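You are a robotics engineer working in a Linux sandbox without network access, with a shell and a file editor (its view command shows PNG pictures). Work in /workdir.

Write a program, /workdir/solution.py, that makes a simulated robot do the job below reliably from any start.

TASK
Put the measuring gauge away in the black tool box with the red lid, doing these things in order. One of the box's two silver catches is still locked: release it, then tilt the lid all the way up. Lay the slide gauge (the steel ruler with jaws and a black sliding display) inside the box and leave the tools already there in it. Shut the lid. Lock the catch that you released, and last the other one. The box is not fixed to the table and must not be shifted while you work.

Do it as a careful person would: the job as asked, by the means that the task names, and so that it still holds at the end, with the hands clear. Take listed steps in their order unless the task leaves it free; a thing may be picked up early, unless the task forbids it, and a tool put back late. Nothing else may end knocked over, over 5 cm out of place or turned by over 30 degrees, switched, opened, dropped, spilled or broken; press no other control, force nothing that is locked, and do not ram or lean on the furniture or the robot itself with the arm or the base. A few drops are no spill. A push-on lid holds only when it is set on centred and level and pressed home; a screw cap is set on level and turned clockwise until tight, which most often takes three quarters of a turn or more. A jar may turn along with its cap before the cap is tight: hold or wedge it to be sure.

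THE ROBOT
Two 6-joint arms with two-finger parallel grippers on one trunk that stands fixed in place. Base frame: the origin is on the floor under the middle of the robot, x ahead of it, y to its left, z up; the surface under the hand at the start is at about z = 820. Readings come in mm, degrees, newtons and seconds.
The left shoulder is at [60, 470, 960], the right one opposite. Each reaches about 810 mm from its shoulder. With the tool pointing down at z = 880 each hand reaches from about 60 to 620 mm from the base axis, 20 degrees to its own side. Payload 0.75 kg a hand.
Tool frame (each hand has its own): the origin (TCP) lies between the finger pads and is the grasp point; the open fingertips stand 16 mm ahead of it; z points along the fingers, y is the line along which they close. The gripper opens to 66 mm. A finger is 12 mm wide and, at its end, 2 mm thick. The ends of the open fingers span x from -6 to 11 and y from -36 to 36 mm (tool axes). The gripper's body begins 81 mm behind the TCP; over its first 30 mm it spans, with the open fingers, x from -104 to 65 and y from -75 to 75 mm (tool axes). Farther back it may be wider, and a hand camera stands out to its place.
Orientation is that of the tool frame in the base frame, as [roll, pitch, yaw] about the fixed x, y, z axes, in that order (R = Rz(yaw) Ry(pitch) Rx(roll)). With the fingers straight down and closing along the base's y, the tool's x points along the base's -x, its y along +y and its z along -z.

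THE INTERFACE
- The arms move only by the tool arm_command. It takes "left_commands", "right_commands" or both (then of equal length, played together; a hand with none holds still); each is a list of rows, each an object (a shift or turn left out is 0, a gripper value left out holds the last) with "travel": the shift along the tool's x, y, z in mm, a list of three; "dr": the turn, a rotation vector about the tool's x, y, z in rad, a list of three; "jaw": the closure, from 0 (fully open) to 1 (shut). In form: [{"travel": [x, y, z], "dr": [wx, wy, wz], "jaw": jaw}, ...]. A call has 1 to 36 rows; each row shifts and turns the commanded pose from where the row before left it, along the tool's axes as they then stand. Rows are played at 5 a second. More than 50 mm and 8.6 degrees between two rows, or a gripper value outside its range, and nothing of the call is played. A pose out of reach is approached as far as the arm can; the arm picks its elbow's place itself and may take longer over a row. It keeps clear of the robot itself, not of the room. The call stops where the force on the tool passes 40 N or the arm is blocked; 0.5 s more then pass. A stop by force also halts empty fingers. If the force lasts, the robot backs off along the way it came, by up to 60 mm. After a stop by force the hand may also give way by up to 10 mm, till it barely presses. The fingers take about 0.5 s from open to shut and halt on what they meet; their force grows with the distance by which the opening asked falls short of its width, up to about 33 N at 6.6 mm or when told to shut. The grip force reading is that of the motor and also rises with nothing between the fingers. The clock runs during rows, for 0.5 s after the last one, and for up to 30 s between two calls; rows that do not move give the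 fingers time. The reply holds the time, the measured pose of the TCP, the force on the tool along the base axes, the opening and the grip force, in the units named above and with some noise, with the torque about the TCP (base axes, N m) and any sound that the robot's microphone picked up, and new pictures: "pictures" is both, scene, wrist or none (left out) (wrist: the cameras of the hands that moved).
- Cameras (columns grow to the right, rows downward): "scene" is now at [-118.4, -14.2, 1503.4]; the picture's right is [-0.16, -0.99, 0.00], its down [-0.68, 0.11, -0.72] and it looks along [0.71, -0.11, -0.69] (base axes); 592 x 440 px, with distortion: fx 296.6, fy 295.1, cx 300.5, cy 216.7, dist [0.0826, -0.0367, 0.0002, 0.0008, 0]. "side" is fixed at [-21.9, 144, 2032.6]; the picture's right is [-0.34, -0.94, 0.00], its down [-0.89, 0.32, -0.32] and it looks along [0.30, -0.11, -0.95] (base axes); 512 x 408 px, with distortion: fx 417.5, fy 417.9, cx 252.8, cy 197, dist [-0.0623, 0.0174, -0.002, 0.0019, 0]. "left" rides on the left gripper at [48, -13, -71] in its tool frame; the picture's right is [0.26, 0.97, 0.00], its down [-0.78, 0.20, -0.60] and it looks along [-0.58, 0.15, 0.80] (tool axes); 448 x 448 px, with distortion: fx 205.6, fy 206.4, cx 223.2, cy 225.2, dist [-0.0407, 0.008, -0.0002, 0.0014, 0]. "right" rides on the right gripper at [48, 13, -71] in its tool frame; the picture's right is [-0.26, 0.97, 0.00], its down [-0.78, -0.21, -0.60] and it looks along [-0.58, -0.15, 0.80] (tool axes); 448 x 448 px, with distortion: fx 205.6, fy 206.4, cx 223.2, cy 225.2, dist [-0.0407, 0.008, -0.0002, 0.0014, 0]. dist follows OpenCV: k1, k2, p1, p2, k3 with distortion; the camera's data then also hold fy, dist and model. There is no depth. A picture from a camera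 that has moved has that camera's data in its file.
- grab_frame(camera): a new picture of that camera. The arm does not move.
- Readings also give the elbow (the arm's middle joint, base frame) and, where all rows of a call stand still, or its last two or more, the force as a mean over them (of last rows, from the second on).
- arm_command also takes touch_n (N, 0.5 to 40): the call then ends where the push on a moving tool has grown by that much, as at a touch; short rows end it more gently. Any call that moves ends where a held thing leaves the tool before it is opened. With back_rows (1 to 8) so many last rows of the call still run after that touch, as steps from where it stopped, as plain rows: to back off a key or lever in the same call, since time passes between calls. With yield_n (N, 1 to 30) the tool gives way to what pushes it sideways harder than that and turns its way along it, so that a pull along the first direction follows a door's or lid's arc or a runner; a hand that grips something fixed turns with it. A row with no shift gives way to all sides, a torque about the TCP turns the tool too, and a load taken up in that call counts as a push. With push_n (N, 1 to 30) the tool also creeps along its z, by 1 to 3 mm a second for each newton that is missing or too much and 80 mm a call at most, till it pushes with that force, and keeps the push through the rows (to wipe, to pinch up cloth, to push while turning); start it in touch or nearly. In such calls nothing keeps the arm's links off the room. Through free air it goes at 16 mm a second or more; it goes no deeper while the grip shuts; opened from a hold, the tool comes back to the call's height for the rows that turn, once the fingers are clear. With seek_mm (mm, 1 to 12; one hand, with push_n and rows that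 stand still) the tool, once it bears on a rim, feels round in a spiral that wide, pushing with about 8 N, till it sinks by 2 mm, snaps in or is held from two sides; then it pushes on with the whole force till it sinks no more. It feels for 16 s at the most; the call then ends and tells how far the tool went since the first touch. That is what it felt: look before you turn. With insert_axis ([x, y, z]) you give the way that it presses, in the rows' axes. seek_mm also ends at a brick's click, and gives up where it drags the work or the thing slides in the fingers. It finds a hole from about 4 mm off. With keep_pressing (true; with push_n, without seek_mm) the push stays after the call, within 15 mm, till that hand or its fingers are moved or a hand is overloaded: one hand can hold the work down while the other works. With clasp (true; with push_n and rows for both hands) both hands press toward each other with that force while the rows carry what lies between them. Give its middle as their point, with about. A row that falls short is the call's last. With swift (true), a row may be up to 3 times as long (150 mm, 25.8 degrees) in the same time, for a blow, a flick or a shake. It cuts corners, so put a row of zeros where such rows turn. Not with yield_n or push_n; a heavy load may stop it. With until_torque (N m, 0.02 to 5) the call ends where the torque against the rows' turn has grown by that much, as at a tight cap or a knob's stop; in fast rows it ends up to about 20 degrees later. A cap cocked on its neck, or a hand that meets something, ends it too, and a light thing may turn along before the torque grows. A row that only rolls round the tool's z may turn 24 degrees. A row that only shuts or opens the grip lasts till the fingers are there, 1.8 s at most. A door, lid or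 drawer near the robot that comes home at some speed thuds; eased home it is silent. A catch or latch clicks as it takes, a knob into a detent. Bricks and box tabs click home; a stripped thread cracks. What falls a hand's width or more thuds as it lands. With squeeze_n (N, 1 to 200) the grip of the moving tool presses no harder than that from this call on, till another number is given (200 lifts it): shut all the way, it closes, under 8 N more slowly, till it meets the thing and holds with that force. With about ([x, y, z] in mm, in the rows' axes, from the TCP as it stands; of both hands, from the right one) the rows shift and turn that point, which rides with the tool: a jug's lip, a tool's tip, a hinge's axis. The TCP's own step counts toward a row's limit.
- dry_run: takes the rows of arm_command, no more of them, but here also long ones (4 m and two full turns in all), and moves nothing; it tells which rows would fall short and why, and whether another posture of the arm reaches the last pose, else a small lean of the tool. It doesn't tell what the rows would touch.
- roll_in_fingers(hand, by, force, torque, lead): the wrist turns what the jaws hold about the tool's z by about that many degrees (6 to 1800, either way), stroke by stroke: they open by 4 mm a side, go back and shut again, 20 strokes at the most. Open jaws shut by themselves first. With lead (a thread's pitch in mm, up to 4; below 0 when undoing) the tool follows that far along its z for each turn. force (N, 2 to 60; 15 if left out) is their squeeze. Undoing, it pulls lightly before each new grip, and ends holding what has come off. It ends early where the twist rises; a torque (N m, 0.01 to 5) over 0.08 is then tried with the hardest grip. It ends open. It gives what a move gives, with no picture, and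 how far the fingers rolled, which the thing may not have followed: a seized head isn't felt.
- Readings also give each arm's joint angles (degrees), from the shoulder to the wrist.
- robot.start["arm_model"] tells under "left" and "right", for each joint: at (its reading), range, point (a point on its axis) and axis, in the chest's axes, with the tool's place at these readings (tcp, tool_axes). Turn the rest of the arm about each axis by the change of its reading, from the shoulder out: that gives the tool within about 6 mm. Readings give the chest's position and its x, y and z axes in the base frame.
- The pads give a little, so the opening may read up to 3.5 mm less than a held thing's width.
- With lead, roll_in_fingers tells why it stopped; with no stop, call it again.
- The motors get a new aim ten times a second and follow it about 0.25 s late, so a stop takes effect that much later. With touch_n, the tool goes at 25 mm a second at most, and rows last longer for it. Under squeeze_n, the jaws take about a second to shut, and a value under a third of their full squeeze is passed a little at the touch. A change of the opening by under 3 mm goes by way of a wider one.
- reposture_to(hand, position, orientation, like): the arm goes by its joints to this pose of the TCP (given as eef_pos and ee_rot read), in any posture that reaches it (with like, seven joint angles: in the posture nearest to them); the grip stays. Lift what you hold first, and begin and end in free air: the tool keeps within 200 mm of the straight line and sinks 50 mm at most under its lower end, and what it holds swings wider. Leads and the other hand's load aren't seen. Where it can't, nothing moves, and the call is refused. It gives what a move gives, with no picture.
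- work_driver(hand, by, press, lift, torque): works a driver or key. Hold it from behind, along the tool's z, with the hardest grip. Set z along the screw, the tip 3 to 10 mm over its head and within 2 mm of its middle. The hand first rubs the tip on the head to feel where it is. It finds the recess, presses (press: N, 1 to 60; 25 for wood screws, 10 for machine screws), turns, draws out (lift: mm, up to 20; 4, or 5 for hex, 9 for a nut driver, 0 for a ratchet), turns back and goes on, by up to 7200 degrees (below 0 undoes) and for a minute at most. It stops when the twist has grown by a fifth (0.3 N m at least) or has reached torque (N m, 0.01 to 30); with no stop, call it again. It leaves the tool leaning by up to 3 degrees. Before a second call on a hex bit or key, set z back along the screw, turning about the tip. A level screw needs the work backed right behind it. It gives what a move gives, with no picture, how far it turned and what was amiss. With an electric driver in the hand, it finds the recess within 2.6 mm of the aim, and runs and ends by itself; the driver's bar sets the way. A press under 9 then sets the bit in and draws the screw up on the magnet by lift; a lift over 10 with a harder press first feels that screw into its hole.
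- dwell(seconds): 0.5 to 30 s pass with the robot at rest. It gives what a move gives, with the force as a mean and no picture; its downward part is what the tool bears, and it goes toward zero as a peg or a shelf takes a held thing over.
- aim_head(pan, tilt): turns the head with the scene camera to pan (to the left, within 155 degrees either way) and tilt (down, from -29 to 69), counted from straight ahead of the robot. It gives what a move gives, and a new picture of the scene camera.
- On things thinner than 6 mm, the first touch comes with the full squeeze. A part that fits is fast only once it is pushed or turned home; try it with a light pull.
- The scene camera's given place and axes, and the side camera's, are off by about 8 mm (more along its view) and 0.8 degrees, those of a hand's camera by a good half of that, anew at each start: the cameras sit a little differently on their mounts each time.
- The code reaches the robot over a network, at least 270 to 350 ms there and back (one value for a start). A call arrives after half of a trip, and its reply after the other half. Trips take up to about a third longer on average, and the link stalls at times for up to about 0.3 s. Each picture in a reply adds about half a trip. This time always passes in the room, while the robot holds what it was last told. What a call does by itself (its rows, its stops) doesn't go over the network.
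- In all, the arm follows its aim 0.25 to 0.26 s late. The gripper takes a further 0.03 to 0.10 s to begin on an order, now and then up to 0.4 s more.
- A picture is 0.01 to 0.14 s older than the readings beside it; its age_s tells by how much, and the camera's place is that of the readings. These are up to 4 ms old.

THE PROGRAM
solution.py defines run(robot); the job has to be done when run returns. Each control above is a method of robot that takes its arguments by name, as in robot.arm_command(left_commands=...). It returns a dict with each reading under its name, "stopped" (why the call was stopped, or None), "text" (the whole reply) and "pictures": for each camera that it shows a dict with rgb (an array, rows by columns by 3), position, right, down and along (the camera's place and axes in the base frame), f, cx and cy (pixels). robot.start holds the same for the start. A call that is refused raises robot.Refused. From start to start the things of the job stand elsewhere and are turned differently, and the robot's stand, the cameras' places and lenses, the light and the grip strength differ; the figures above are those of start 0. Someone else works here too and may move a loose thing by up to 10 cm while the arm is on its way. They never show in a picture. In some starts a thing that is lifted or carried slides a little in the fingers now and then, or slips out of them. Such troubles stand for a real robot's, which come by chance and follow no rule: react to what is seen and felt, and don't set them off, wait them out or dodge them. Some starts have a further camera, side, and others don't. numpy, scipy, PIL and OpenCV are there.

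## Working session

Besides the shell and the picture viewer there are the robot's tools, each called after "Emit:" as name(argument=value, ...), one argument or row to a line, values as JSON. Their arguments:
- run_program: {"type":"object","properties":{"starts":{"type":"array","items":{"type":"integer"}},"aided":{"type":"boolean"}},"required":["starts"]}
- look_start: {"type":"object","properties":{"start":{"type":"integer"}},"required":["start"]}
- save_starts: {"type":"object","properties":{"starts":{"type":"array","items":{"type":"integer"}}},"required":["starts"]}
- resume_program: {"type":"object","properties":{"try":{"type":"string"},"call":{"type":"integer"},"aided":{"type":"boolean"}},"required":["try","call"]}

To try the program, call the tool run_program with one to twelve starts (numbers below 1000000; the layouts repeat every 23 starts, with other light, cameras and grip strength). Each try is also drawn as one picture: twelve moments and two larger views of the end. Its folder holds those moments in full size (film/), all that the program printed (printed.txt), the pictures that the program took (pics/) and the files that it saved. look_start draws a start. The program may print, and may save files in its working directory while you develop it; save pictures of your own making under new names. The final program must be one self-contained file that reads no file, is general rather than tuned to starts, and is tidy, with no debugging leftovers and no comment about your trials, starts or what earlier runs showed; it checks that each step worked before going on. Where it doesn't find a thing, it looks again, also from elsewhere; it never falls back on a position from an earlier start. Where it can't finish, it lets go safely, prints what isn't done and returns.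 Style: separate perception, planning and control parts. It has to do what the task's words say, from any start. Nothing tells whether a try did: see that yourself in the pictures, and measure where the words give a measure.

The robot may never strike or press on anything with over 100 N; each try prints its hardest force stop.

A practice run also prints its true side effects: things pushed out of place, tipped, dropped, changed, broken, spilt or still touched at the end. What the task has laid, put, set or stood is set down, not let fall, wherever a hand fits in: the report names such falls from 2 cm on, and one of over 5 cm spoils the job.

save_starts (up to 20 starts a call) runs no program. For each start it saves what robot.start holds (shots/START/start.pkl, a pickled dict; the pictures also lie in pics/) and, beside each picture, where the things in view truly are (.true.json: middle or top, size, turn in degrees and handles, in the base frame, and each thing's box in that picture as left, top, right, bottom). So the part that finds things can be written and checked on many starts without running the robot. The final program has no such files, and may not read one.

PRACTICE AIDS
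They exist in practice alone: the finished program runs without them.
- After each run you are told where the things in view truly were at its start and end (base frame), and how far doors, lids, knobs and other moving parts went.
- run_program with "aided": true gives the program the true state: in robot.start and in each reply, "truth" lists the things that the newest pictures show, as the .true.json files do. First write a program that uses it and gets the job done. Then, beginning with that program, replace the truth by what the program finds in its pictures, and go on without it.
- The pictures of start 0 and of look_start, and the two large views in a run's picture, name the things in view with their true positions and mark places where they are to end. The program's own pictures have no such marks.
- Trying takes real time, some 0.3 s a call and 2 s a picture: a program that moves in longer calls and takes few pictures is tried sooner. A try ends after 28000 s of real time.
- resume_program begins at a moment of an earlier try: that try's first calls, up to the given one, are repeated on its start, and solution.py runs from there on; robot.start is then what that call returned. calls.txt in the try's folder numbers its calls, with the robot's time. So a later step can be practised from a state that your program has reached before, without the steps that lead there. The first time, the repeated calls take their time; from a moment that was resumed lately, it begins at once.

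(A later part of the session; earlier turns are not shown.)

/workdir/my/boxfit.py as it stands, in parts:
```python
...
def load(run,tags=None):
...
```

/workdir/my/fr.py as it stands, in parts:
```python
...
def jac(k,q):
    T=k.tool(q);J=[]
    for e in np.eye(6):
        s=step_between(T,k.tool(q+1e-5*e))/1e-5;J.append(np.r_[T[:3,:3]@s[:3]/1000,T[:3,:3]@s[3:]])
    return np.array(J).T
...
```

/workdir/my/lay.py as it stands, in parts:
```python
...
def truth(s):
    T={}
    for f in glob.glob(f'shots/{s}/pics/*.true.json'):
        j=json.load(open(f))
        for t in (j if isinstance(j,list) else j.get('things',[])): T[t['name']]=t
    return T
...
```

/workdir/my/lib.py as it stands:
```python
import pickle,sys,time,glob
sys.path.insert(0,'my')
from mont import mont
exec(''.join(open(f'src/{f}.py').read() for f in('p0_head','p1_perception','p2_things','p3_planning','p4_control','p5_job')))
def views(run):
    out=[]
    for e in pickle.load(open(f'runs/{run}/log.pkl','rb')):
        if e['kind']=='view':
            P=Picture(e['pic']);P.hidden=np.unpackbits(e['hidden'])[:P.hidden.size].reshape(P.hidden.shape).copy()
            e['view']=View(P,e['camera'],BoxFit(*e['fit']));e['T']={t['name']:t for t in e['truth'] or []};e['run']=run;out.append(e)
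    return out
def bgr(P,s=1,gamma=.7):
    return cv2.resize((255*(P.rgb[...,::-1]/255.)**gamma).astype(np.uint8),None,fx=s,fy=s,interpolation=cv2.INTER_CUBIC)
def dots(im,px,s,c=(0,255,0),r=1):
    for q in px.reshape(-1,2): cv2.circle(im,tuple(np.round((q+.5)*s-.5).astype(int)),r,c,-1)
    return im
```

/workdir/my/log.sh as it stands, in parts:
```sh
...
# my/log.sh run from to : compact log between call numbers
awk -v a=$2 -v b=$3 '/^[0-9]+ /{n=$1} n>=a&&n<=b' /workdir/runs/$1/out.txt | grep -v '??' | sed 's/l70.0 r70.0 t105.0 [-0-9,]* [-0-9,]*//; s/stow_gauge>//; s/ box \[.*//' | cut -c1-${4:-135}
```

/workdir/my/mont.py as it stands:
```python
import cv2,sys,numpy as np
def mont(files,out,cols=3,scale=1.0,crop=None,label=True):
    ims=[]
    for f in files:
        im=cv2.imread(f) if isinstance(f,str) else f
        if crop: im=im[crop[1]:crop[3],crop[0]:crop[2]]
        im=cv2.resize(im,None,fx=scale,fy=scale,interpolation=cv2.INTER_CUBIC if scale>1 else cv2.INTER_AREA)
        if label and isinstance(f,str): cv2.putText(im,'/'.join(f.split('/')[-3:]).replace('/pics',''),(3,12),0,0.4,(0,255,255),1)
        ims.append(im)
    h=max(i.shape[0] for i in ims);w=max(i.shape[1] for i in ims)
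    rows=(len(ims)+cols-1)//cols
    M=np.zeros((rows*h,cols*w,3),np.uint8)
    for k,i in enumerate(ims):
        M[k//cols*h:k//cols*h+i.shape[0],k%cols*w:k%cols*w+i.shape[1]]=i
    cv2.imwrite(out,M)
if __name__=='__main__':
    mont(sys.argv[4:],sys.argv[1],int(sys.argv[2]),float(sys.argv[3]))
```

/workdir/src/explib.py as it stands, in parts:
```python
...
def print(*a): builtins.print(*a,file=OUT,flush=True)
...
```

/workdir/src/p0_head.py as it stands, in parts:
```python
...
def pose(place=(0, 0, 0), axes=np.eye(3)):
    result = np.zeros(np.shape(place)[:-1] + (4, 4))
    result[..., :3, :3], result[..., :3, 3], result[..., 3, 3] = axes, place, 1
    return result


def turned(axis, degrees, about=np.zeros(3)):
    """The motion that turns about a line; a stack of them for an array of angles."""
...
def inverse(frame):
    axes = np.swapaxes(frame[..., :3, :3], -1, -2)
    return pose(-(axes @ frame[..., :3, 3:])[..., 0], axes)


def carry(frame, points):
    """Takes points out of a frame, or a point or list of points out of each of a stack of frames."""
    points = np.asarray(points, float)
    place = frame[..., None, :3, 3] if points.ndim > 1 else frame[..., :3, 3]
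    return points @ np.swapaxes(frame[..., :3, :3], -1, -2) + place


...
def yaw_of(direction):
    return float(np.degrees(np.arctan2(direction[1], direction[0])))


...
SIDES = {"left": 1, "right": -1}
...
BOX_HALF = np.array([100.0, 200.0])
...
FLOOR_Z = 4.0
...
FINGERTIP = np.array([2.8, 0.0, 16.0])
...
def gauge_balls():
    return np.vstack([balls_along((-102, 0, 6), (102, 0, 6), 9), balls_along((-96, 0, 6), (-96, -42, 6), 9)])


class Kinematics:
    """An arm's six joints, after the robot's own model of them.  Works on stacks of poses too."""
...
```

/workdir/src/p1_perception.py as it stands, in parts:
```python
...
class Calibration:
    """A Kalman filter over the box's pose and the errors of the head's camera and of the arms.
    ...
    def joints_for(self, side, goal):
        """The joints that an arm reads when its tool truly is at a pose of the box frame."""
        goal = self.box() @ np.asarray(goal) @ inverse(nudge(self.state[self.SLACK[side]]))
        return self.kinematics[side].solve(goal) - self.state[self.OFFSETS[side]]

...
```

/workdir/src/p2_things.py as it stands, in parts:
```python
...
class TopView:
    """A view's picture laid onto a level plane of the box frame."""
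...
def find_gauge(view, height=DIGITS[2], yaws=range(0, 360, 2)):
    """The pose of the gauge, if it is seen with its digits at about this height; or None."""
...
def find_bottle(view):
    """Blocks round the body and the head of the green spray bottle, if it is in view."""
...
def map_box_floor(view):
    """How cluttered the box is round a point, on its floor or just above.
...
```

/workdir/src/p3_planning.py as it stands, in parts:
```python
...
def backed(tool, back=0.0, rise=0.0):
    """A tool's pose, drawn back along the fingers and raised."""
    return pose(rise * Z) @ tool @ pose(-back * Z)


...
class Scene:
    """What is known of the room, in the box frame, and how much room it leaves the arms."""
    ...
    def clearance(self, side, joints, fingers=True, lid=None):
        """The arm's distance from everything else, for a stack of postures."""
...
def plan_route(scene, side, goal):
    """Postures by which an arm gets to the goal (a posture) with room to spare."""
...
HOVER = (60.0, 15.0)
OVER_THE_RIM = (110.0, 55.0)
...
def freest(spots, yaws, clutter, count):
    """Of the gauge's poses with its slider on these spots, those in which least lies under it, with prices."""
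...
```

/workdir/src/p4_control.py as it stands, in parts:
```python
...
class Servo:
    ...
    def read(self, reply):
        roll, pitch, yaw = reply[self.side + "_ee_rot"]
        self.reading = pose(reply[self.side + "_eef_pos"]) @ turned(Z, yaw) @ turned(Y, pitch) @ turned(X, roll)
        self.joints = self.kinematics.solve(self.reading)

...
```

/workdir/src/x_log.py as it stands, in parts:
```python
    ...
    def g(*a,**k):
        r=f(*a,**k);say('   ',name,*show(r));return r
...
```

```bash
cd /workdir && cat src/p1_perception.py
```

```text
# ======================================================================================
# Perception: pictures, and the fit of known shapes to them
# ======================================================================================

class Picture:
    """A camera's picture with its lens.  Points are given in the camera's frame."""

    def __init__(self, data):
        self.rgb = np.ascontiguousarray(data["rgb"]).astype(np.float32)
        self.size = np.array(self.rgb.shape[1::-1])
        self.stated_pose = pose(data["position"],
                                squared_up(np.column_stack([data["right"], data["down"], data["along"]])))
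        self.focal = np.array([data["f"], data.get("fy", data["f"])], float)
        self.centre = np.array([data["cx"], data["cy"]], float)
        self.distortion = np.array(data.get("dist", np.zeros(5)), float)
        self.colour = cv2.GaussianBlur(self.rgb, (0, 0), 0.7)
        red, green, blue = cv2.split(self.colour)
        self.redness = (red - np.maximum(green, blue)) / (red + green + 25)
        self.lightness = np.log((red + green + blue) / 3 + 15)
        self.hidden = np.zeros(self.rgb.shape[:2], np.uint8)

    def project(self, points):
        depth = np.maximum(points[..., 2], 1e-3)
        x, y = points[..., 0] / depth, points[..., 1] / depth
        shrink = np.minimum(1.0, 2.5 / (np.hypot(x, y) + 1e-9))
        x, y = x * shrink, y * shrink
        k1, k2, p1, p2, k3 = self.distortion
        r2 = np.minimum(x * x + y * y, 2.5)
        radial = 1 + r2 * (k1 + r2 * (k2 + r2 * k3))
        bent = [x * radial + 2 * p1 * x * y + p2 * (r2 + 2 * x * x),
                y * radial + p1 * (r2 + 2 * y * y) + 2 * p2 * x * y]
        return np.stack(bent, -1) * self.focal + self.centre

    def across(self, points, sideways):
        """The pixels of points, and the unit directions in which a step sideways takes them."""
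        pixels = self.project(points)
        return pixels, unit(self.project(points + 0.1 * unit(sideways)) - pixels)

    def shows(self, pixels):
        inside = np.all((pixels > 3) & (pixels < self.size - 4), axis=-1)
        column, row = np.moveaxis(np.clip(pixels, 0, self.size - 1).astype(int), -1, 0)
        return inside & (self.hidden[row, column] == 0)

    def hide(self, points, margin):
        """Marks what lies behind the hull of these points as hidden."""
        ends = points[np.transpose(np.triu_indices(len(points), 1))]
        dense = np.linspace(ends[:, 0], ends[:, 1], 5).reshape(-1, 3)
        dense = dense[dense[:, 2] > 5]
        if len(dense):
            hull = cv2.convexHull(self.project(dense).astype(np.int32))
            cv2.fillConvexPoly(self.hidden, hull, 1)
            cv2.polylines(self.hidden, [hull], True, 1, 2 * margin)

    def hide_balls(self, centres, radii):
        ahead = centres[:, 2] > radii
        for pixel, radius in zip(self.project(centres[ahead]), self.focal[0] * radii[ahead] / centres[ahead, 2]):
            cv2.circle(self.hidden, (int(pixel[0]), int(pixel[1])), int(radius) + 1, 1, -1)


def sample(image, pixels):
    """The image's values at a two-dimensional array of pixels."""
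    return cv2.remap(image, pixels.astype(np.float32), None, cv2.INTER_LINEAR, borderMode=cv2.BORDER_REPLICATE)


def edge_normals(picture, points, along, outward):
    """The pixels of edge points, and the edges' normals in the picture on the outward side."""
    pixels, tangents = picture.across(points, along)
    normals = tangents[:, ::-1] * [1, -1]
    return pixels, normals * np.sign(np.sum(normals * picture.across(points, outward)[1], 1))[:, None]


def search_across(pixels, normals, reach, strength, least):
    """Looks across each edge for the greatest strength; gives the pixels, and where there is one."""
    offsets = np.linspace(-reach, reach, 41)
    tried = pixels[:, None] + offsets[:, None] * normals[:, None]
    score = strength(tried, normals[:, None]) * (1 - 0.3 * (offsets / max(reach, 6)) ** 2)
    best = score.argmax(1)
    return tried[np.arange(len(best)), best], (score.max(1) > least) & (best > 0) & (best < len(offsets) - 1)


def fit_edges(misses, values, prior, scale, worth):
    """Robust least squares under a prior (an information matrix); gives values and information."""
    information = prior
    for _ in range(3):
        miss = misses(values)
        slopes = np.column_stack([(misses(values + 1e-4 * e) - miss) / 1e-4 for e in np.eye(len(values))])
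        weights = worth / max(1.0, scale) ** 2 / (1 + (miss / scale) ** 2)
        information = prior + slopes.T @ (slopes * weights[:, None])
        values = values - np.linalg.solve(information, slopes.T @ (weights * miss) + prior @ values)
    return values, information


def fit_mount(picture, stated, opening):
    """Where a hand's camera truly sits on its tool, from the outline of the open fingers.

    Gives the camera's pose in the tool's frame, and the share of the outline that fits.
    """
    lines = [np.linspace(a, b, count) for a, b, count in FINGER_OUTLINE]
    along = np.vstack([np.gradient(line, axis=0) for line in lines])
    points, ahead, core = (carry(inverse(stated), np.vstack(both_fingers(p, opening)))
                           for p in (np.vstack(lines), np.vstack(lines) + along, 0 * along + [0, 10, -25]))

    def step_up(pixels, normals, gap=1.0):
        return sample(picture.lightness, pixels + gap * normals) - sample(picture.lightness, pixels - gap * normals)

    def sharp_step(pixels, normals):
        return (sample(picture.colour, pixels + normals) - sample(picture.colour, pixels - normals)).mean(-1)

    def seen(values):
        return picture.project(carry(inverse(nudge(values)), points))

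    normals = edge_normals(picture, points, ahead - points, points - core)[1]
    shifts = np.array(list(itertools.product(np.arange(-18, 18.1, 1.5), repeat=3)))
    contrast = step_up(picture.project(points - shifts[:, None]), normals, 2.5)
    values = np.r_[shifts[np.clip(contrast, 0, 0.4).mean(1).argmax()], 0, 0, 0]
    prior = np.diag(np.repeat([4.5, 0.006], 3) ** -2)
    for reach in (8, 4, 2.5):
        found, good = search_across(seen(values), normals, reach, sharp_step, 4)

        def misses(trial):
            return np.sum((seen(trial) - found) * normals, 1)[good]

        values = fit_edges(misses, values, prior, reach / 5, 2.0)[0]
    return stated @ nudge(values), np.sum(np.abs(misses(values)) < 1) / len(points)


def cast_rays(blocks, eye, rays):
    """For each ray, how many of its lengths it goes, and the paint and face that it meets."""
    depth, paint, face = np.full(len(rays), np.inf), np.full(len(rays), OUTSIDE), np.zeros(len(rays), int)
    for block in blocks:
        start, way = carry(inverse(block.frame), eye), rays @ block.frame[:3, :3] + 1e-9
        a, b = (block.low - start) / way, (block.high - start) / way
        entries = np.minimum(a, b)
        entry = entries.max(1)
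        hit = (entry > 0) & (entry < np.maximum(a, b).min(1)) & (entry < depth)
        depth[hit], paint[hit], face[hit] = entry[hit], block.paint, entries.argmax(1)[hit]
    return depth, paint, face


def block_edges(block, eye, rounded):
    """Points along a block's edges, with their directions.  Upright edges may be rounded."""
    points, along = [], []
    for axis, ends in itertools.product(range(3), itertools.product((False, True), repeat=2)):
        length = block.high[axis] - block.low[axis]
        corner = np.where(np.insert(ends, axis, False), block.high, block.low)
        if length < 3 or (block.paint == LABEL and corner[0] == block.high[0]):
            continue
        if rounded and axis == 2:
            outward = np.sign(corner) * [1, 1, 0]
            middle = corner - BOX_CORNER_RADIUS * outward
            rim = unit(np.cross(Z, middle - carry(inverse(block.frame), eye)))
            corner = middle + BOX_CORNER_RADIUS * rim * np.sign(rim @ outward)
            if np.any(rim * np.sign(rim @ outward) * outward < 0):
                continue
        margin = 14 if rounded and axis < 2 else 2.5
        spots = np.linspace(margin, length - margin, max(2, int(length / (6 if rounded else 4))))
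        points.append(corner + spots[:, None] * np.eye(3)[axis])
        along.append(np.tile(block.frame[:3, axis], (len(spots), 1)))
    return carry(block.frame, np.vstack(points)), np.vstack(along)


Outline = namedtuple("Outline", "points on_lid pixels normals behind ahead")


def box_outline(picture, camera, lid, catches):
    """The box's edges that a camera (its pose in the box frame) sees, and the paint on either side."""
    blocks, eye = box_blocks(lid, catches), camera[:3, 3]
    parts = []
    for index, block in enumerate(blocks):
        if block.paint == UNSURE:
            continue
        points, along = block_edges(block, eye, rounded=index < 2)
        probes = points.copy()
        if index < 2:
            upright = np.abs(along @ block.frame[:3, 2]) > 0.9
            local = carry(inverse(block.frame), points[upright])
            probes[upright] = carry(block.frame, np.c_[np.sign(local[:, :2]) * BOX_HALF, local[:, 2]])
        parts.append((points, probes, along, np.full(len(points), block.paint == RED)))
    points, probes, along, on_lid = map(np.concatenate, zip(*parts))
    rays = probes - eye
    distance = np.linalg.norm(rays, axis=1)
    aside = unit(np.cross(rays, along)) * (2 * distance / picture.focal[0])[:, None]
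    (depth, _, _), (_, behind, face_a), (_, ahead, face_b) = (cast_rays(blocks, eye, rays + k * aside)
                                                              for k in (0, -1, 1))
    pixels, normals = edge_normals(picture, carry(inverse(camera), points),
                                   along @ camera[:3, :3], aside @ camera[:3, :3])
    sees_top = carry(inverse(lid_frame(lid)), eye)[2] > LID_TOP_Z
    crease = (behind == RED) & (face_a != face_b) & sees_top
    for k in (-3, 3):
        crease &= cast_rays(blocks, eye, rays + k * aside)[1] == RED
    keep = ((depth > 1 - 1.5 / distance) & (behind != UNSURE) & (ahead != UNSURE) & ((behind != ahead) | crease)
            & picture.shows(pixels) & (rays @ camera[:3, 2] > 0.5 * distance))
    return Outline(*(item[keep] for item in (points, on_lid, pixels, normals, behind, ahead)))


def outline_strength(picture, outline):
    """A measure of how much the picture looks, at given pixels, like each edge of the outline."""
    redder = ((outline.ahead == RED) * 1 - (outline.behind == RED))[:, None]
    lighter = ((outline.behind == BLACK) * 1 - (outline.ahead == BLACK))[:, None]

    def strength(pixels, normals):
        def change(image, gap):
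            return sample(image, pixels + gap * normals) - sample(image, pixels - gap * normals)

        red_step, light_step = change(picture.redness, 2.5), change(picture.lightness, 2.5)
        is_red = sample(picture.redness, pixels) > 0.2
        likeness = np.select([redder != 0, lighter != 0],
                             [redder * red_step / 0.15, lighter * light_step / 0.4 * ~is_red],
                             np.abs(light_step) / 0.2 * is_red * (np.abs(red_step) < 0.25))
        return np.sqrt(np.linalg.norm(change(picture.colour, 0.75), axis=-1)) * np.clip(likeness, 0, 1)

    return strength


BoxFit = namedtuple("BoxFit", "step spread lid share count")
View = namedtuple("View", "picture camera fit")


def fit_box(picture, camera, spread, lid, lid_doubt, catches):
    """Fits the box's edges, from a guess of the camera's pose in the box frame and its covariance.

    Gives the step to the camera's true pose with its covariance, the lid's angle, and the share
    and number of edge points that fit.
    """
    prior = np.zeros((7, 7))
    prior[:6, :6], prior[6, 6] = np.linalg.inv(spread), max(lid_doubt, 0.01) ** -2

    def refine(reaches):
        values, information, count, total = np.zeros(7), prior, 0, 1
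        for reach in reaches:
            outline = box_outline(picture, camera @ nudge(values[:6]), max(lid + values[6], 0), catches)
            if len(outline.points) < 10:
                return BoxFit(np.zeros(6), spread, lid, 0.0, 0)
            found, good = search_across(outline.pixels, outline.normals, reach,
                                        outline_strength(picture, outline), 2.5)
            drawn_at = max(values[6], -lid)

            def misses(trial):
                points = np.where(outline.on_lid[:, None], carry(lid_frame(trial[6] - drawn_at), outline.points),
                                  outline.points)
                pixels = picture.project(carry(inverse(camera @ nudge(trial[:6])), points))
                return np.sum((pixels - found) * outline.normals, 1)[good]

            values, information = fit_edges(misses, values, prior, reach / 4, 0.25)
            count, total = int(np.sum(np.abs(misses(values)) < 1)), len(good)
        return BoxFit(values[:6], np.linalg.inv(information)[:6, :6], lid + values[6], count / total, count)

    best = refine((10, 7, 5, 3, 2.5))
    if best.share < 0.85:
        best = max(best, refine((36, 28, 20, 14, 10, 7, 5, 5, 3, 2.5)), key=lambda fit: fit.count)
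    return best


def from_above(picture, camera, height, middle, half_size, cell):
    """The points of a level grid (rows along y, columns along x) and their pixels in a picture."""
    xs, ys = (m + np.arange(-h, h, cell) for m, h in zip(middle, half_size))
    points = np.stack([*np.meshgrid(xs, ys), np.full((len(ys), len(xs)), height)], -1)
    return points, picture.project(carry(inverse(camera), points))


def find_shut_box(picture, camera, table_z):
    """The box's rough pose, from the largest red patch at the height of its lid; or None."""
    cell = 4.0
    points, pixels = from_above(picture, camera, table_z + LID_TOP_Z, (500, 0), (500, 800), cell)
    red = ((sample(picture.redness, pixels) > 0.25) & picture.shows(pixels)).astype(np.uint8)
    red = cv2.morphologyEx(red, cv2.MORPH_OPEN, np.ones((5, 5), np.uint8))
    count, labels, stats, _ = cv2.connectedComponentsWithStats(red)
    if count < 2:
        return None
    patch = points[labels == 1 + stats[1:, cv2.CC_STAT_AREA].argmax()]
    corners = cv2.boxPoints(cv2.minAreaRect(patch[:, :2].astype(np.float32)))
    short, long = sorted([corners[1] - corners[0], corners[2] - corners[1]], key=np.linalg.norm)
    if not (160 < np.linalg.norm(short) < 300 and 340 < np.linalg.norm(long) < 480):
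        return None
    middle = corners.mean(0)
    backward = unit(short) * np.sign(short @ (middle - camera[:2, 3]))
    middle = middle + backward * (np.linalg.norm(short) / 2 - BOX_HALF[0])
    return pose([*middle, table_z]) @ turned(Z, yaw_of(backward))


class Calibration:
    """A Kalman filter over the box's pose and the errors of the head's camera and of the arms.

    An arm's error is an offset in each joint, and a slack that holds only near its last picture.
    """

    BOX, HEAD = slice(0, 6), slice(6, 12)
    OFFSETS = {"left": slice(12, 18), "right": slice(18, 24)}
    SLACK = {"left": slice(24, 30), "right": slice(30, 36)}
    BOX_DOUBT = np.array([30, 30, 3, 0.001, 0.001, 0.1])
    HEAD_DOUBT = np.array([7, 7, 11, 0.01, 0.01, 0.01])
    OFFSET_DOUBT = np.radians([0.8, 0.8, 0.8, 2.2, 2.2, 3.2])
    SLACK_DOUBT = np.array([1.5, 1.5, 1.5, 0.006, 0.006, 0.006])

    def __init__(self, kinematics, box):
        self.kinematics, self.first_box = kinematics, box
        self.state = np.zeros(36)
        self.spread = np.diag(np.r_[self.BOX_DOUBT, self.HEAD_DOUBT, np.tile(self.OFFSET_DOUBT, 2),
                                    np.tile(self.SLACK_DOUBT, 2)] ** 2)

    def box(self, state=None):
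        return self.first_box @ nudge((self.state if state is None else state)[self.BOX])

    def head_camera(self, stated, state=None):
        """The head camera's pose in the box frame."""
        state = self.state if state is None else state
        return inverse(self.box(state)) @ stated @ nudge(state[self.HEAD])

    def tool(self, side, joints, state=None):
        """A tool's true pose in the box frame, when its arm reads these joints."""
        state = self.state if state is None else state
        return (inverse(self.box(state)) @ self.kinematics[side].tool(joints + state[self.OFFSETS[side]])
                @ nudge(state[self.SLACK[side]]))

    def joints_for(self, side, goal):
        """The joints that an arm reads when its tool truly is at a pose of the box frame."""
        goal = self.box() @ np.asarray(goal) @ inverse(nudge(self.state[self.SLACK[side]]))
        return self.kinematics[side].solve(goal) - self.state[self.OFFSETS[side]]

    def fade(self, part, doubt, kept):
        self.state[part] *= kept
        self.spread[part, :] *= kept
        self.spread[:, part] *= kept
        self.spread[part, part] += np.diag((1 - kept ** 2) * doubt ** 2)

    def arm_moved(self, side, distance):
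        self.fade(self.SLACK[side], self.SLACK_DOUBT, np.exp(-distance / 400))

    def box_may_have_moved(self, distance):
        self.spread[self.BOX, self.BOX] += np.diag((distance * np.array([1, 1, 0, 0, 0, 0.005])) ** 2)

    def box_found_at(self, box):
        self.first_box = box
        self.fade(self.BOX, self.BOX_DOUBT, 0.0)

    def absorb(self, picture, camera_of, lids, lid_doubt, catches):
        """Learns from the box in a picture, if it fits with one of these angles of the lid.

        camera_of(state) gives the camera's pose in the box frame.
        """
        camera = camera_of(self.state)
        slopes = np.column_stack([step_between(camera, camera_of(self.state + 1e-4 * e)) / 1e-4
                                  for e in np.eye(len(self.state))])
        expected = slopes @ self.spread @ slopes.T + np.diag(np.repeat([0.3, 0.001], 3) ** 2)
        fit = max((fit_box(picture, camera, expected, lid, lid_doubt, catches) for lid in lids),
                  key=lambda fit: fit.share * fit.count)
        if is_good(fit):
            gain = self.spread @ slopes.T @ np.linalg.inv(expected)
            self.state = self.state + gain @ fit.step
            self.spread = self.spread - gain @ (expected - fit.spread) @ gain.T
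        return fit


def is_good(fit):
    return fit.share > 0.55 and fit.count > 40
```

```bash
cd /workdir && cat my/lay.py my/fr.py && OMP_NUM_THREADS=1 python3 -c "
import sys;sys.path.insert(0,'my')
from lay import truth
import numpy as np
for s in range(23):
    T=truth(s);b=np.array(T['tool box lid']['pivot'])-[102,0,120];g=T['slide gauge']
    print(s,b[:2].round(),'G',np.round(g['centre'][:2]),'rel',np.round(np.array(g['centre'][:2])-b[:2]),g['yaw'],'bottle',np.round(T['spray bottle']['centre'][:2]) if 'spray bottle' in T else None)
print({k:(v.get('centre'),v.get('size')) for k,v in truth(0).items()})
"
```

```text
import json,glob,numpy as np
def truth(s):
    T={}
    for f in glob.glob(f'shots/{s}/pics/*.true.json'):
        j=json.load(open(f))
        for t in (j if isinstance(j,list) else j.get('things',[])): T[t['name']]=t
    return T
if __name__=='__main__':
  for s in range(23):
    T=truth(s)
    if s==0: print(T['slide gauge'],T['sliding jaw'],T['spray bottle'])
    b=np.array(T['tool box lid']['pivot'][:2])-[102,0];g=T['slide gauge'];j=np.array(T['sliding jaw']['centre'][:2]) if 'sliding jaw' in T else np.array(g['centre'][:2])
    bo=np.array(T['spray bottle']['centre'][:2]) if 'spray bottle' in T else np.array([0,0])
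    print(s,'box',b,'dR %d'%np.linalg.norm(b-[60,-470]),'gauge',g['centre'][:2],[v for k,v in g.items() if 'turn' in k or 'yaw' in k],'slider',j,'dR %d'%np.linalg.norm(j-[60,-470]),'gapbox %d'%np.linalg.norm(np.maximum(np.abs(j-b)-[100,200],0)),'bottle',bo,'%d'%np.linalg.norm(bo-j))
exec(open('my/lib.py').read())
import re
st=pickle.load(open('shots/0/start.pkl','rb'));K={s:Kinematics(st,s) for s in SIDES}
def jac(k,q):
    T=k.tool(q);J=[]
    for e in np.eye(6):
        s=step_between(T,k.tool(q+1e-5*e))/1e-5;J.append(np.r_[T[:3,:3]@s[:3]/1000,T[:3,:3]@s[3:]])
    return np.array(J).T
if __name__=='__main__':
  print(np.degrees(K['right'].low).round(),np.degrees(K['right'].high).round(),np.linalg.norm(K['right'].elbow-K['right'].shoulder),np.linalg.norm(K['right'].wrist-K['right'].elbow),carry(inverse(K['right'].home),K['right'].wrist))
  ALL=[]
  for run in sorted(glob.glob('runs/012*')):
    F={int(m[1]):eval(m[2]) for m in re.finditer(r'^(\d+) .* F (\[.*?\])',open(run+'/out.txt').read(),re.M)}
    L=[e for e in pickle.load(open(run+'/log.pkl','rb')) if e['kind']=='move']
    o=[]
    for side in SIDES:
        A=[];b=[]
        for e in L:
            if e['side']==side: A.append(np.linalg.inv(jac(K[side],e['q']).T)[:3]*np.where(e['falling'],1,-1));b.append(F[e['n']]);ALL.append((np.linalg.norm(b[-1]),np.degrees(e['q'][2]),np.degrees(e['q'][4]),e['where'],run))
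        A=np.vstack(A);b=np.concatenate(b);t=np.linalg.lstsq(A,b,rcond=None)[0];o+=[t.round(2),(A@t-b).std().round(1)]
    print(run[9:],*o)
  a=np.array([x[:3] for x in ALL])
  for lo in range(20,100,5):
    m=(a[:,1]>=lo)&(a[:,1]<lo+5)
    if m.any():print(lo,m.sum(),a[m,0].max().round(),np.percentile(a[m,0],75).round(),ALL[np.argmax(a[:,0]*m)][2:])
0 [390.  20.] G [ 306. -325.] rel [ -84. -345.] -143.0 bottle [ 620. -490.]
1 [460.  93.] G [ 316. -217.] rel [-144. -310.] 142.0 bottle [ 620. -490.]
2 [510.  30.] G [ 345. -483.] rel [-165. -513.] -120.0 bottle None
3 [364. -30.] G [ 416. -416.] rel [  52. -386.] -49.0 bottle [ 620. -540.]
4 [429.  20.] G [ 387. -424.] rel [ -42. -444.] -39.0 bottle [ 620. -490.]
5 [369.  70.] G [ 534. -281.] rel [ 165. -351.] 14.0 bottle [ 670. -440.]
6 [414.  20.] G [ 325. -280.] rel [ -89. -300.] 35.0 bottle [ 620. -490.]
7 [460. -12.] G [ 419. -398.] rel [ -41. -386.] -164.0 bottle [ 620. -490.]
8 [428.  20.] G [ 280. -383.] rel [-148. -403.] -99.0 bottle [ 620. -490.]
9 [379.  70.] G [ 432. -369.] rel [  53. -439.] -80.0 bottle [ 620. -440.]
10 [435.  70.] G [ 469. -415.] rel [  34. -485.] -4.0 bottle None
11 [363.  20.] G [ 318. -365.] rel [ -45. -385.] -59.0 bottle [ 670. -490.]
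12 [460. -86.] G [ 374. -461.] rel [ -86. -375.] -46.0 bottle [ 620. -540.]
13 [390.  20.] G [ 285. -449.] rel [-105. -469.] -57.0 bottle [ 620. -490.]
14 [423.  20.] G [ 412. -352.] rel [ -11. -372.] -29.0 bottle [ 620. -490.]
15 [460. 178.] G [ 327. -321.] rel [-133. -499.] -140.0 bottle [ 620. -490.]
16 [458. -30.] G [ 514. -398.] rel [  56. -368.] 21.0 bottle None
17 [460.  57.] G [ 474. -266.] rel [  14. -323.] -38.0 bottle [ 620. -490.]
18 [460.   2.] G [ 396. -363.] rel [ -64. -365.] -13.0 bottle [ 620. -540.]
19 [460.  -3.] G [ 286. -435.] rel [-174. -432.] -62.0 bottle None
20 [415.  20.] G [ 407. -424.] rel [  -8. -444.] -117.0 bottle [ 670. -490.]
21 [428. -30.] G [ 418. -402.] rel [ -10. -372.] 17.0 bottle [ 620. -540.]
22 [460. -11.] G [ 428. -443.] rel [ -32. -432.] -145.0 bottle [ 620. -490.]
{'left catch': ([276.0, 130.0, 938.0], None), 'tool box lid': ([388.0, 20.0, 978.0], None), 'slide gauge': ([306.0, -325.0, 826.0], [220.0, 58.0, 12.0]), 'right catch': ([262.0, -90.0, 912.0], None), 'spray bottle trigger': ([630.0, -519.0, 1000.0], None), 'sliding jaw': ([366.0, -302.0, 828.0], None), 'spray bottle': ([620.0, -490.0, 932.0], [99.0, 52.0, 225.0]), 'folded tyre': ([598.0, 598.0, 857.0], [230.0, 143.0, 74.0])}
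```

View /workdir/start0/pics/000_scene.png

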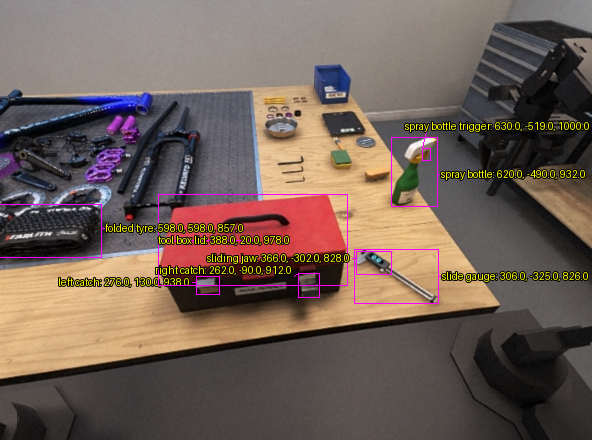

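```bash
cd /workdir && cat > my/b1.py <<'EOF'
exec(open('my/lib.py').read())
np.set_printoptions(linewidth=220,suppress=True)
ims=[];D={}
for run in sorted(glob.glob('runs/012*')):
    V=views(run[5:]);o=[e for e in V if 'overlook' in e['where']][0];h=[e for e in V if e['side'] is None and 'views_of_table' in e['where']][0]
    D[run[5:]]=(o['view'],h['view'])
    f=map_box_floor(o['view']);tv=TopView(o['view'],4,half_size=BOX_HALF+30,cell=1.5)
    ims.append(np.vstack([(255*(tv.colour[...,::-1]/255)**.6).astype(np.uint8),cv2.cvtColor((f(tv.points)*255).astype(np.uint8),cv2.COLOR_GRAY2BGR)]))
    if run[-2:] in('t8','15','22'):
      print(run,o['side'],o['view'].camera[:3,3].round())
      for yaw in(90,-90):
        row=[]
        for y in range(-100,101,10):
            p,c=freest(list(itertools.product((-6,-3,0,3,6),[y],[FLOOR_Z])),yaw+np.arange(-20,21,4),f,1);row.append((c[0],yaw_of(p[0][:3,0])-yaw))
        print(yaw,np.round(row).T.astype(int))
cv2.imwrite('my/a.png',np.hstack(ims[:9]))
EOF
OMP_NUM_THREADS=1 timeout 500 python3 my/b1.py
```

```text
runs/012_start15 left [ 18. -19. 289.]
90 [[ 45  43  42  39  34  24  16   8   7  12  14  14  15  15  18  27  34  37  39  41  43]
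 [ 20  16  20  20  20  20   0  -4 -12 -12 -16 -16 -16 -20 -20 -20 -20 -20 -20 -20 -20]]
-90 [[ 54  52  51  49  47  45  44  42  41  39  38  37  36  34  31  24  17  18  20  24  28]
 [ 12  12  12  20  20  20  20  20  20  20  20  16  12   8 -20 -20 -20 -20 -20 -20 -20]]
runs/012_start22 right [ 19.   3. 288.]
90 [[ 47  46  44  42  37  29  23  15   9   6   5   4   8  14  22  29  34  36  38  40  41]
 [ 16  12  20  16  12  20   0  -4  -8 -12  -8 -12 -16 -20 -20 -20 -20 -20 -20 -20 -20]]
-90 [[ 55  54  53  51  49  48  46  45  43  42  40  38  37  35  31  25  17  18  18  19  19]
 [ 12  20  20 -20 -20 -20 -20 -20 -20 -20 -20 -20 -20 -20 -20 -20 -20 -20 -20 -20 -20]]
runs/012_start8 left [ 17. -18. 286.]
90 [[ 46  45  43  42  37  30  23  15  10   8   8   8   8  13  20  28  34  37  39  41  42]
 [ 20  20  20  20  20  20   0  -8 -12 -12 -12 -16 -16 -20 -20 -20 -20 -20 -20 -20 -20]]
-90 [[ 55  54  52  51  49  47  46  44  42  40  39  38  37  35  32  26  17  18  19  21  22]
 [  8  16 -20 -20 -20 -20 -20  20  20  20  20  20 -20 -20 -20 -20 -20 -20 -20 -20 -20]]
```

View /workdir/my/a.png

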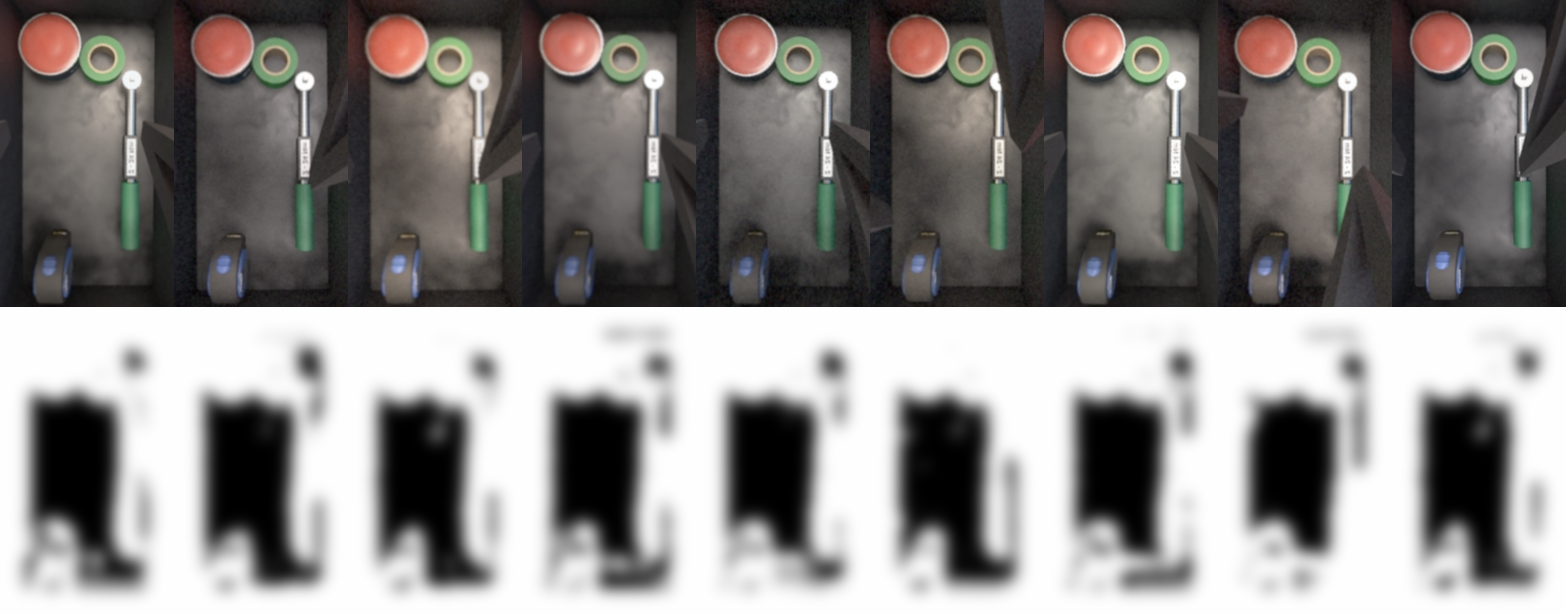

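```bash
cd /workdir && grep -n "plan_laying" runs/012_start22/out.txt | head; awk '/plan_laying/{f=1} f' runs/012_start22/out.txt | grep -v '??' | sed 's/l70.0 r70.0 t105.0 [-0-9,]* [-0-9,]*//; s/stow_gauge>//; s/ box \[.*//' | grep -v "find_gauge\|VIEW\|hold tip" | cut -c1-170 | head -50
```

```text
95:    plan_laying [-220.0,6.0,0.0] 90.0
130:    plan_laying [-1.8,4.5,4.0] -98.0
    plan_laying [-220.0,6.0,0.0] 90.0
75 lay>travel r [-217,-42,71] e [2.1,-1.7,-3.6] F [2,4,5]  G261,6,894 y90.0 t1
77 lay>move r [-219,-53,36] e [0.6,-1.8,-1.4] F [2,3,4]  G260,-5,859 y90.0 t1
79 lay>move r [-220,-52,11] e [-0.1,-1.3,0.7] F [2,3,6]  G259,-4,834 y90.0 t1
80 lay>move r [-218,-50,2] e [1.2,0.9,8.4] F [3,7,20]  G260,-2,826 y90.0 t0
81 grip (0.3,) 46.1 0.0 [-215.9,-49.4,1.0]  G260,-2,826 y90.0 t0
82 lay>move r [-219,-52,36] e [0.5,-1.0,-2.3] F [0,-2,-10]  G260,-2,826 y90.0 t0
83 lay>move r [-220,-41,75] e [-0.9,-0.8,0.7] F [0,-3,-9]  G260,-2,826 y90.0 t0
84 grip (0.0,) 66.0 0.1 [-220.8,-39.5,77.2]  G260,-2,826 y90.0 t0
    plan_carriage right point [-4.2,0.0,-9.1] x [-9.1,0.0,4.2] to (110.0, 55.0)
87 pick>travel r [-218,-24,75] e [0.7,0.3,3.5] F [-5,-15,1]  G260,-2,826 y90.0 t0
89 pick>move r [-220,-48,20] e [-1.7,0.9,-5.4] F [10,28,-4]  G260,-2,826 y90.0 t0
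91 pick>move r [-219,-47,11] e [0.4,0.7,2.3] F [2,6,6]  G260,-2,826 y90.0 t0
93 pick>move r [-219,-49,2] e [-0.4,-1.1,-0.4] F [-1,0,5]  G260,-2,826 y90.0 t0
94 grip (1.0,) 31.1 32.8 [-219.5,-48.9,1.8]  G260,-2,826 y90.0 t0
95 pick>move r [-220,-49,15] e [-0.7,-0.8,-4.3] F [1,2,-11]  G260,-2,840 y90.0 t0
96 pick>move r [-218,-23,74] e [0.0,-0.6,-0.2] F [-10,-31,-4]  G261,24,898 y90.0 t0
    plan_laying [-1.8,4.5,4.0] -98.0
   !! 98 None stopped in row 10 (right hand): the force on the tool passed its limit at 40 N (the readings are from after the stop); the commanded pose is now the measure
   !! 99 None stopped in row 15 (right hand): the force on the tool passed its limit at 40 N (the readings are from after the stop); the commanded pose is now the measure
Traceback (most recent call last):
  File "solution.py", line 1262, in travel_to_posture
    self.play(side, plan_route(self.scene, side, joints), BRISK)
    ~~~~~~~~~^^^^^^^^^^^^^^^^^^^^^^^^^^^^^^^^^^^^^^^^^^^^^^^^^^^
  File "solution.py", line 1612, in _play
    _play0(self,side,postures,pace,pressing);s=self.servos[side]
    ~~~~~~^^^^^^^^^^^^^^^^^^^^^^^^^^^^^^^^^^
  File "solution.py", line 1227, in play
    self.send(side, rows)
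    ~~~~~~~~~^^^^^^^^^^^^
  File "solution.py", line 1221, in send
    raise Stopped(f"the {side} arm was stopped: {reason}")
<run_path>.Stopped: the right arm was stopped: stopped in row 10 (right hand): the force on the tool passed its limit at 40 N (the readings are from after the stop); the 

During handling of the above exception, another exception occurred:

Traceback (most recent call last):
  File "solution.py", line 1650, in run
    try:_run(robot)
        ~~~~^^^^^^^
  File "solution.py", line 1587, in run
    j.open_lid();j.stow_gauge();j.shut_lid();j.lock_catch('left');j.lock_catch('right');j.rig.park('right')
                 ~~~~~~~~~~~~^^
  File "solution.py", line 1573, in stow_gauge
    self.lay(side, (places, on_table))
    ~~~~~~~~^^^^^^^^^^^^^^^^^^^^^^^^^^
  File "solution.py", line 1550, in lay
    rig.travel(side, backed(place @ self.grasp, *approach))
    ~~~~~~~~~~^^^^^^^^^^^^^^^^^^^^^^^^^^^^^^^^^^^^^^^^^^^^^
  File "solution.py", line 1253, in travel
```

```bash
cd /workdir && cat > my/b2.py <<'EOF'
exec(open('my/fr.py').read().split("if __name__")[0])
np.set_printoptions(linewidth=220,suppress=True)
tau=np.array([.2,2.4,2,.2,.6,.1]);S=np.array(list(itertools.product((1,-1),repeat=6)))*tau
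def worst(k,q): return np.linalg.norm(S@np.linalg.inv(jac(k,q).T)[:3].T,axis=1).max()
for run in sorted(glob.glob('runs/012*')):
    F={int(m[1]):eval(m[2]) for m in re.finditer(r'^(\d+) .* F (\[.*?\])',open(run+'/out.txt').read(),re.M)}
    L=[e for e in pickle.load(open(run+'/log.pkl','rb')) if e['kind']=='move']
    L.sort(key=lambda e:-np.linalg.norm(F[e['n']]))
    print(run[9:],[(e['where'].split('>')[0][:5]+e['where'].split('>')[1][:5],int(np.linalg.norm(F[e['n']])),int(worst(K[e['side']],e['q'])),int(np.degrees(e['q'][2]))) for e in L[:3]],'minelbow',min((int(np.degrees(e['q'][2])),e['where'],int(np.linalg.norm(F[e['n']]))) for e in L))
EOF
OMP_NUM_THREADS=1 timeout 500 python3 my/b2.py; tail -8 runs/012_start22/calls.txt | cut -c1-250
```

```text
start10 [('open_leave', 31, 29, 53), ('open_swing', 29, 36, 45), ('inspetrave', 26, 33, 51)] minelbow (45, 'open_lid>swing>move', 29)
start12 [('shut_swing', 27, 23, 68), ('releainspe', 27, 35, 49), ('stow_overl', 26, 31, 55)] minelbow (37, 'stow_gauge>lay>travel', 23)
start13 [('stow_lay', 28, 36, 47), ('stow_overl', 27, 35, 49), ('stow_lay', 23, 29, 58)] minelbow (44, 'stow_gauge>lay>move', 11)
start15 [('stow_lay', 33, 49, 38), ('stow_lay', 30, 34, 51), ('stow_pick', 26, 34, 50)] minelbow (33, 'inspect_catch>travel', 23)
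start17 [('stow_overl', 25, 31, 53), ('inspetrave', 24, 35, 49), ('open_swing', 24, 27, 58)] minelbow (49, 'inspect_catch>travel', 24)
start22 [('stow_pick', 32, 38, 46), ('stow_pick', 30, 26, 63), ('stow_overl', 29, 36, 47)] minelbow (45, 'stow_gauge>pick>travel', 15)
start24 [('stow_pick', 29, 29, 57), ('stow_lay', 28, 26, 62), ('stow_pick', 27, 37, 47)] minelbow (47, 'stow_gauge>pick>travel', 27)
start25 [('stow_overl', 32, 48, 38), ('stow_lay', 30, 43, 42), ('stow_lay', 28, 37, 46)] minelbow (38, 'stow_gauge>overlook>travel', 32)
start6 [('stow_lay', 33, 48, 38), ('stow_overl', 28, 38, 46), ('open_leave', 26, 22, 68)] minelbow (38, 'stow_gauge>lay>travel', 33)
start7 [('stow_lay', 32, 43, 41), ('stow_overl', 27, 35, 49), ('shut_swing', 26, 21, 72)] minelbow (41, 'stow_gauge>lay>move', 9)
start8 [('open_leave', 29, 24, 62), ('open_swing', 26, 26, 59), ('stow_overl', 25, 31, 54)] minelbow (54, 'stow_gauge>overlook>travel', 25)
start9 [('inspetrave', 25, 31, 54), ('open_leave', 23, 19, 80), ('open_swing', 21, 21, 75)] minelbow (54, 'inspect_catch>travel', 25)
92 250.9 s arm_command
93 252.9 s arm_command
94 254.5 s arm_command
95 256.4 s arm_command
96 259.0 s arm_command
97 260.0 s arm_command
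98 263.8 s arm_command
99 267.5 s arm_command
```

```bash
cd /workdir && cat >> my/lib.py <<'EOF'
def scene_at(e):
    st=pickle.load(open(f"runs/{e['run']}/log.pkl",'rb'))[0]['start'];K={s:Kinematics(st,s) for s in SIDES}
    c=Calibration(K,e['first_box']);c.state,c.spread=e['cal0'][0].copy(),e['cal0'][1].copy()
    sc=Scene(c,dict(e['joints']));sc.lid=e['lid'];sc.catches=dict(e['catches']);return sc
def load(sc,side,grasp):
    balls=gauge_balls();sc.loads[side]=balls[:0] if grasp is None else np.c_[carry(inverse(grasp),balls[:,:3]),balls[:,3]]
np.set_printoptions(linewidth=220,suppress=True)
EOF
cat > my/b3.py <<'EOF'
exec(open('my/lib.py').read())
for run in('012_start22','012_start24','012_start17'):
  V=views(run);e=V[-1];sc=scene_at(e);h=[e for e in V if e['side'] is None and 'views_of_table' in e['where']][0];sc.tall_things=find_bottle(h['view'])
  side=e['side'];g=find_gauge(e['view'],carry(e['tool'],FINGERTIP)[2]+9);grasp=inverse(g)@e['tool'];load(sc,side,grasp)
  import re
  m=re.findall(r'plan_laying (\[.*\]) (.*)',open(f'runs/{run}/out.txt').read())[-1];place=pose(eval(m[0]))@turned(Z,float(m[1]))
  goal=sc.calibration.joints_for(side,backed(place@grasp,*(OVER_THE_RIM if place[2,3] else HOVER)))
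  print(run,m,'from',g[:3,3].round(),round(yaw_of(g[:3,0])),np.degrees(sc.joints[side]).round(),'goal',np.degrees(goal).round(),sc.clearance(side,np.array([sc.joints[side],goal])).round())
  try: print(np.degrees(plan_route(sc,side,goal)).round())
  except Trouble as t: print(t)
EOF
OMP_NUM_THREADS=1 timeout 500 python3 my/b3.py
```

```text
012_start22 ('[-1.8,4.5,4.0]', '-98.0') from [-218.   34.   73.] 90 [ 72.  49.  46. -10. 109. -20.] goal [ 45.  44.  39.  13.  78. 142.] [28. 61.]
[[ 72.  50.  33. -11. 121. -22.]
 [ 43.  40.  34.  14.  87. 142.]
 [ 45.  44.  39.  13.  78. 142.]]
012_start24 ('[99.6,-389.6,0.0]', '-45.0') from [-219.    9.   80.] 91 [ 71.  44.  50.  -1.  86. -19.] goal [26. 35. 68. -3. 79. 72.] [13. 64.]
the right arm has no clear way
012_start17 ('[-6.0,26.0,4.0]', '90.0') from [  59. -377.   74.] -50 [ 33.  24.  88. -21.  68. -89.] goal [ 44.  46.  32.  14.  88. 135.] [30. 68.]
the right arm has no clear way
```

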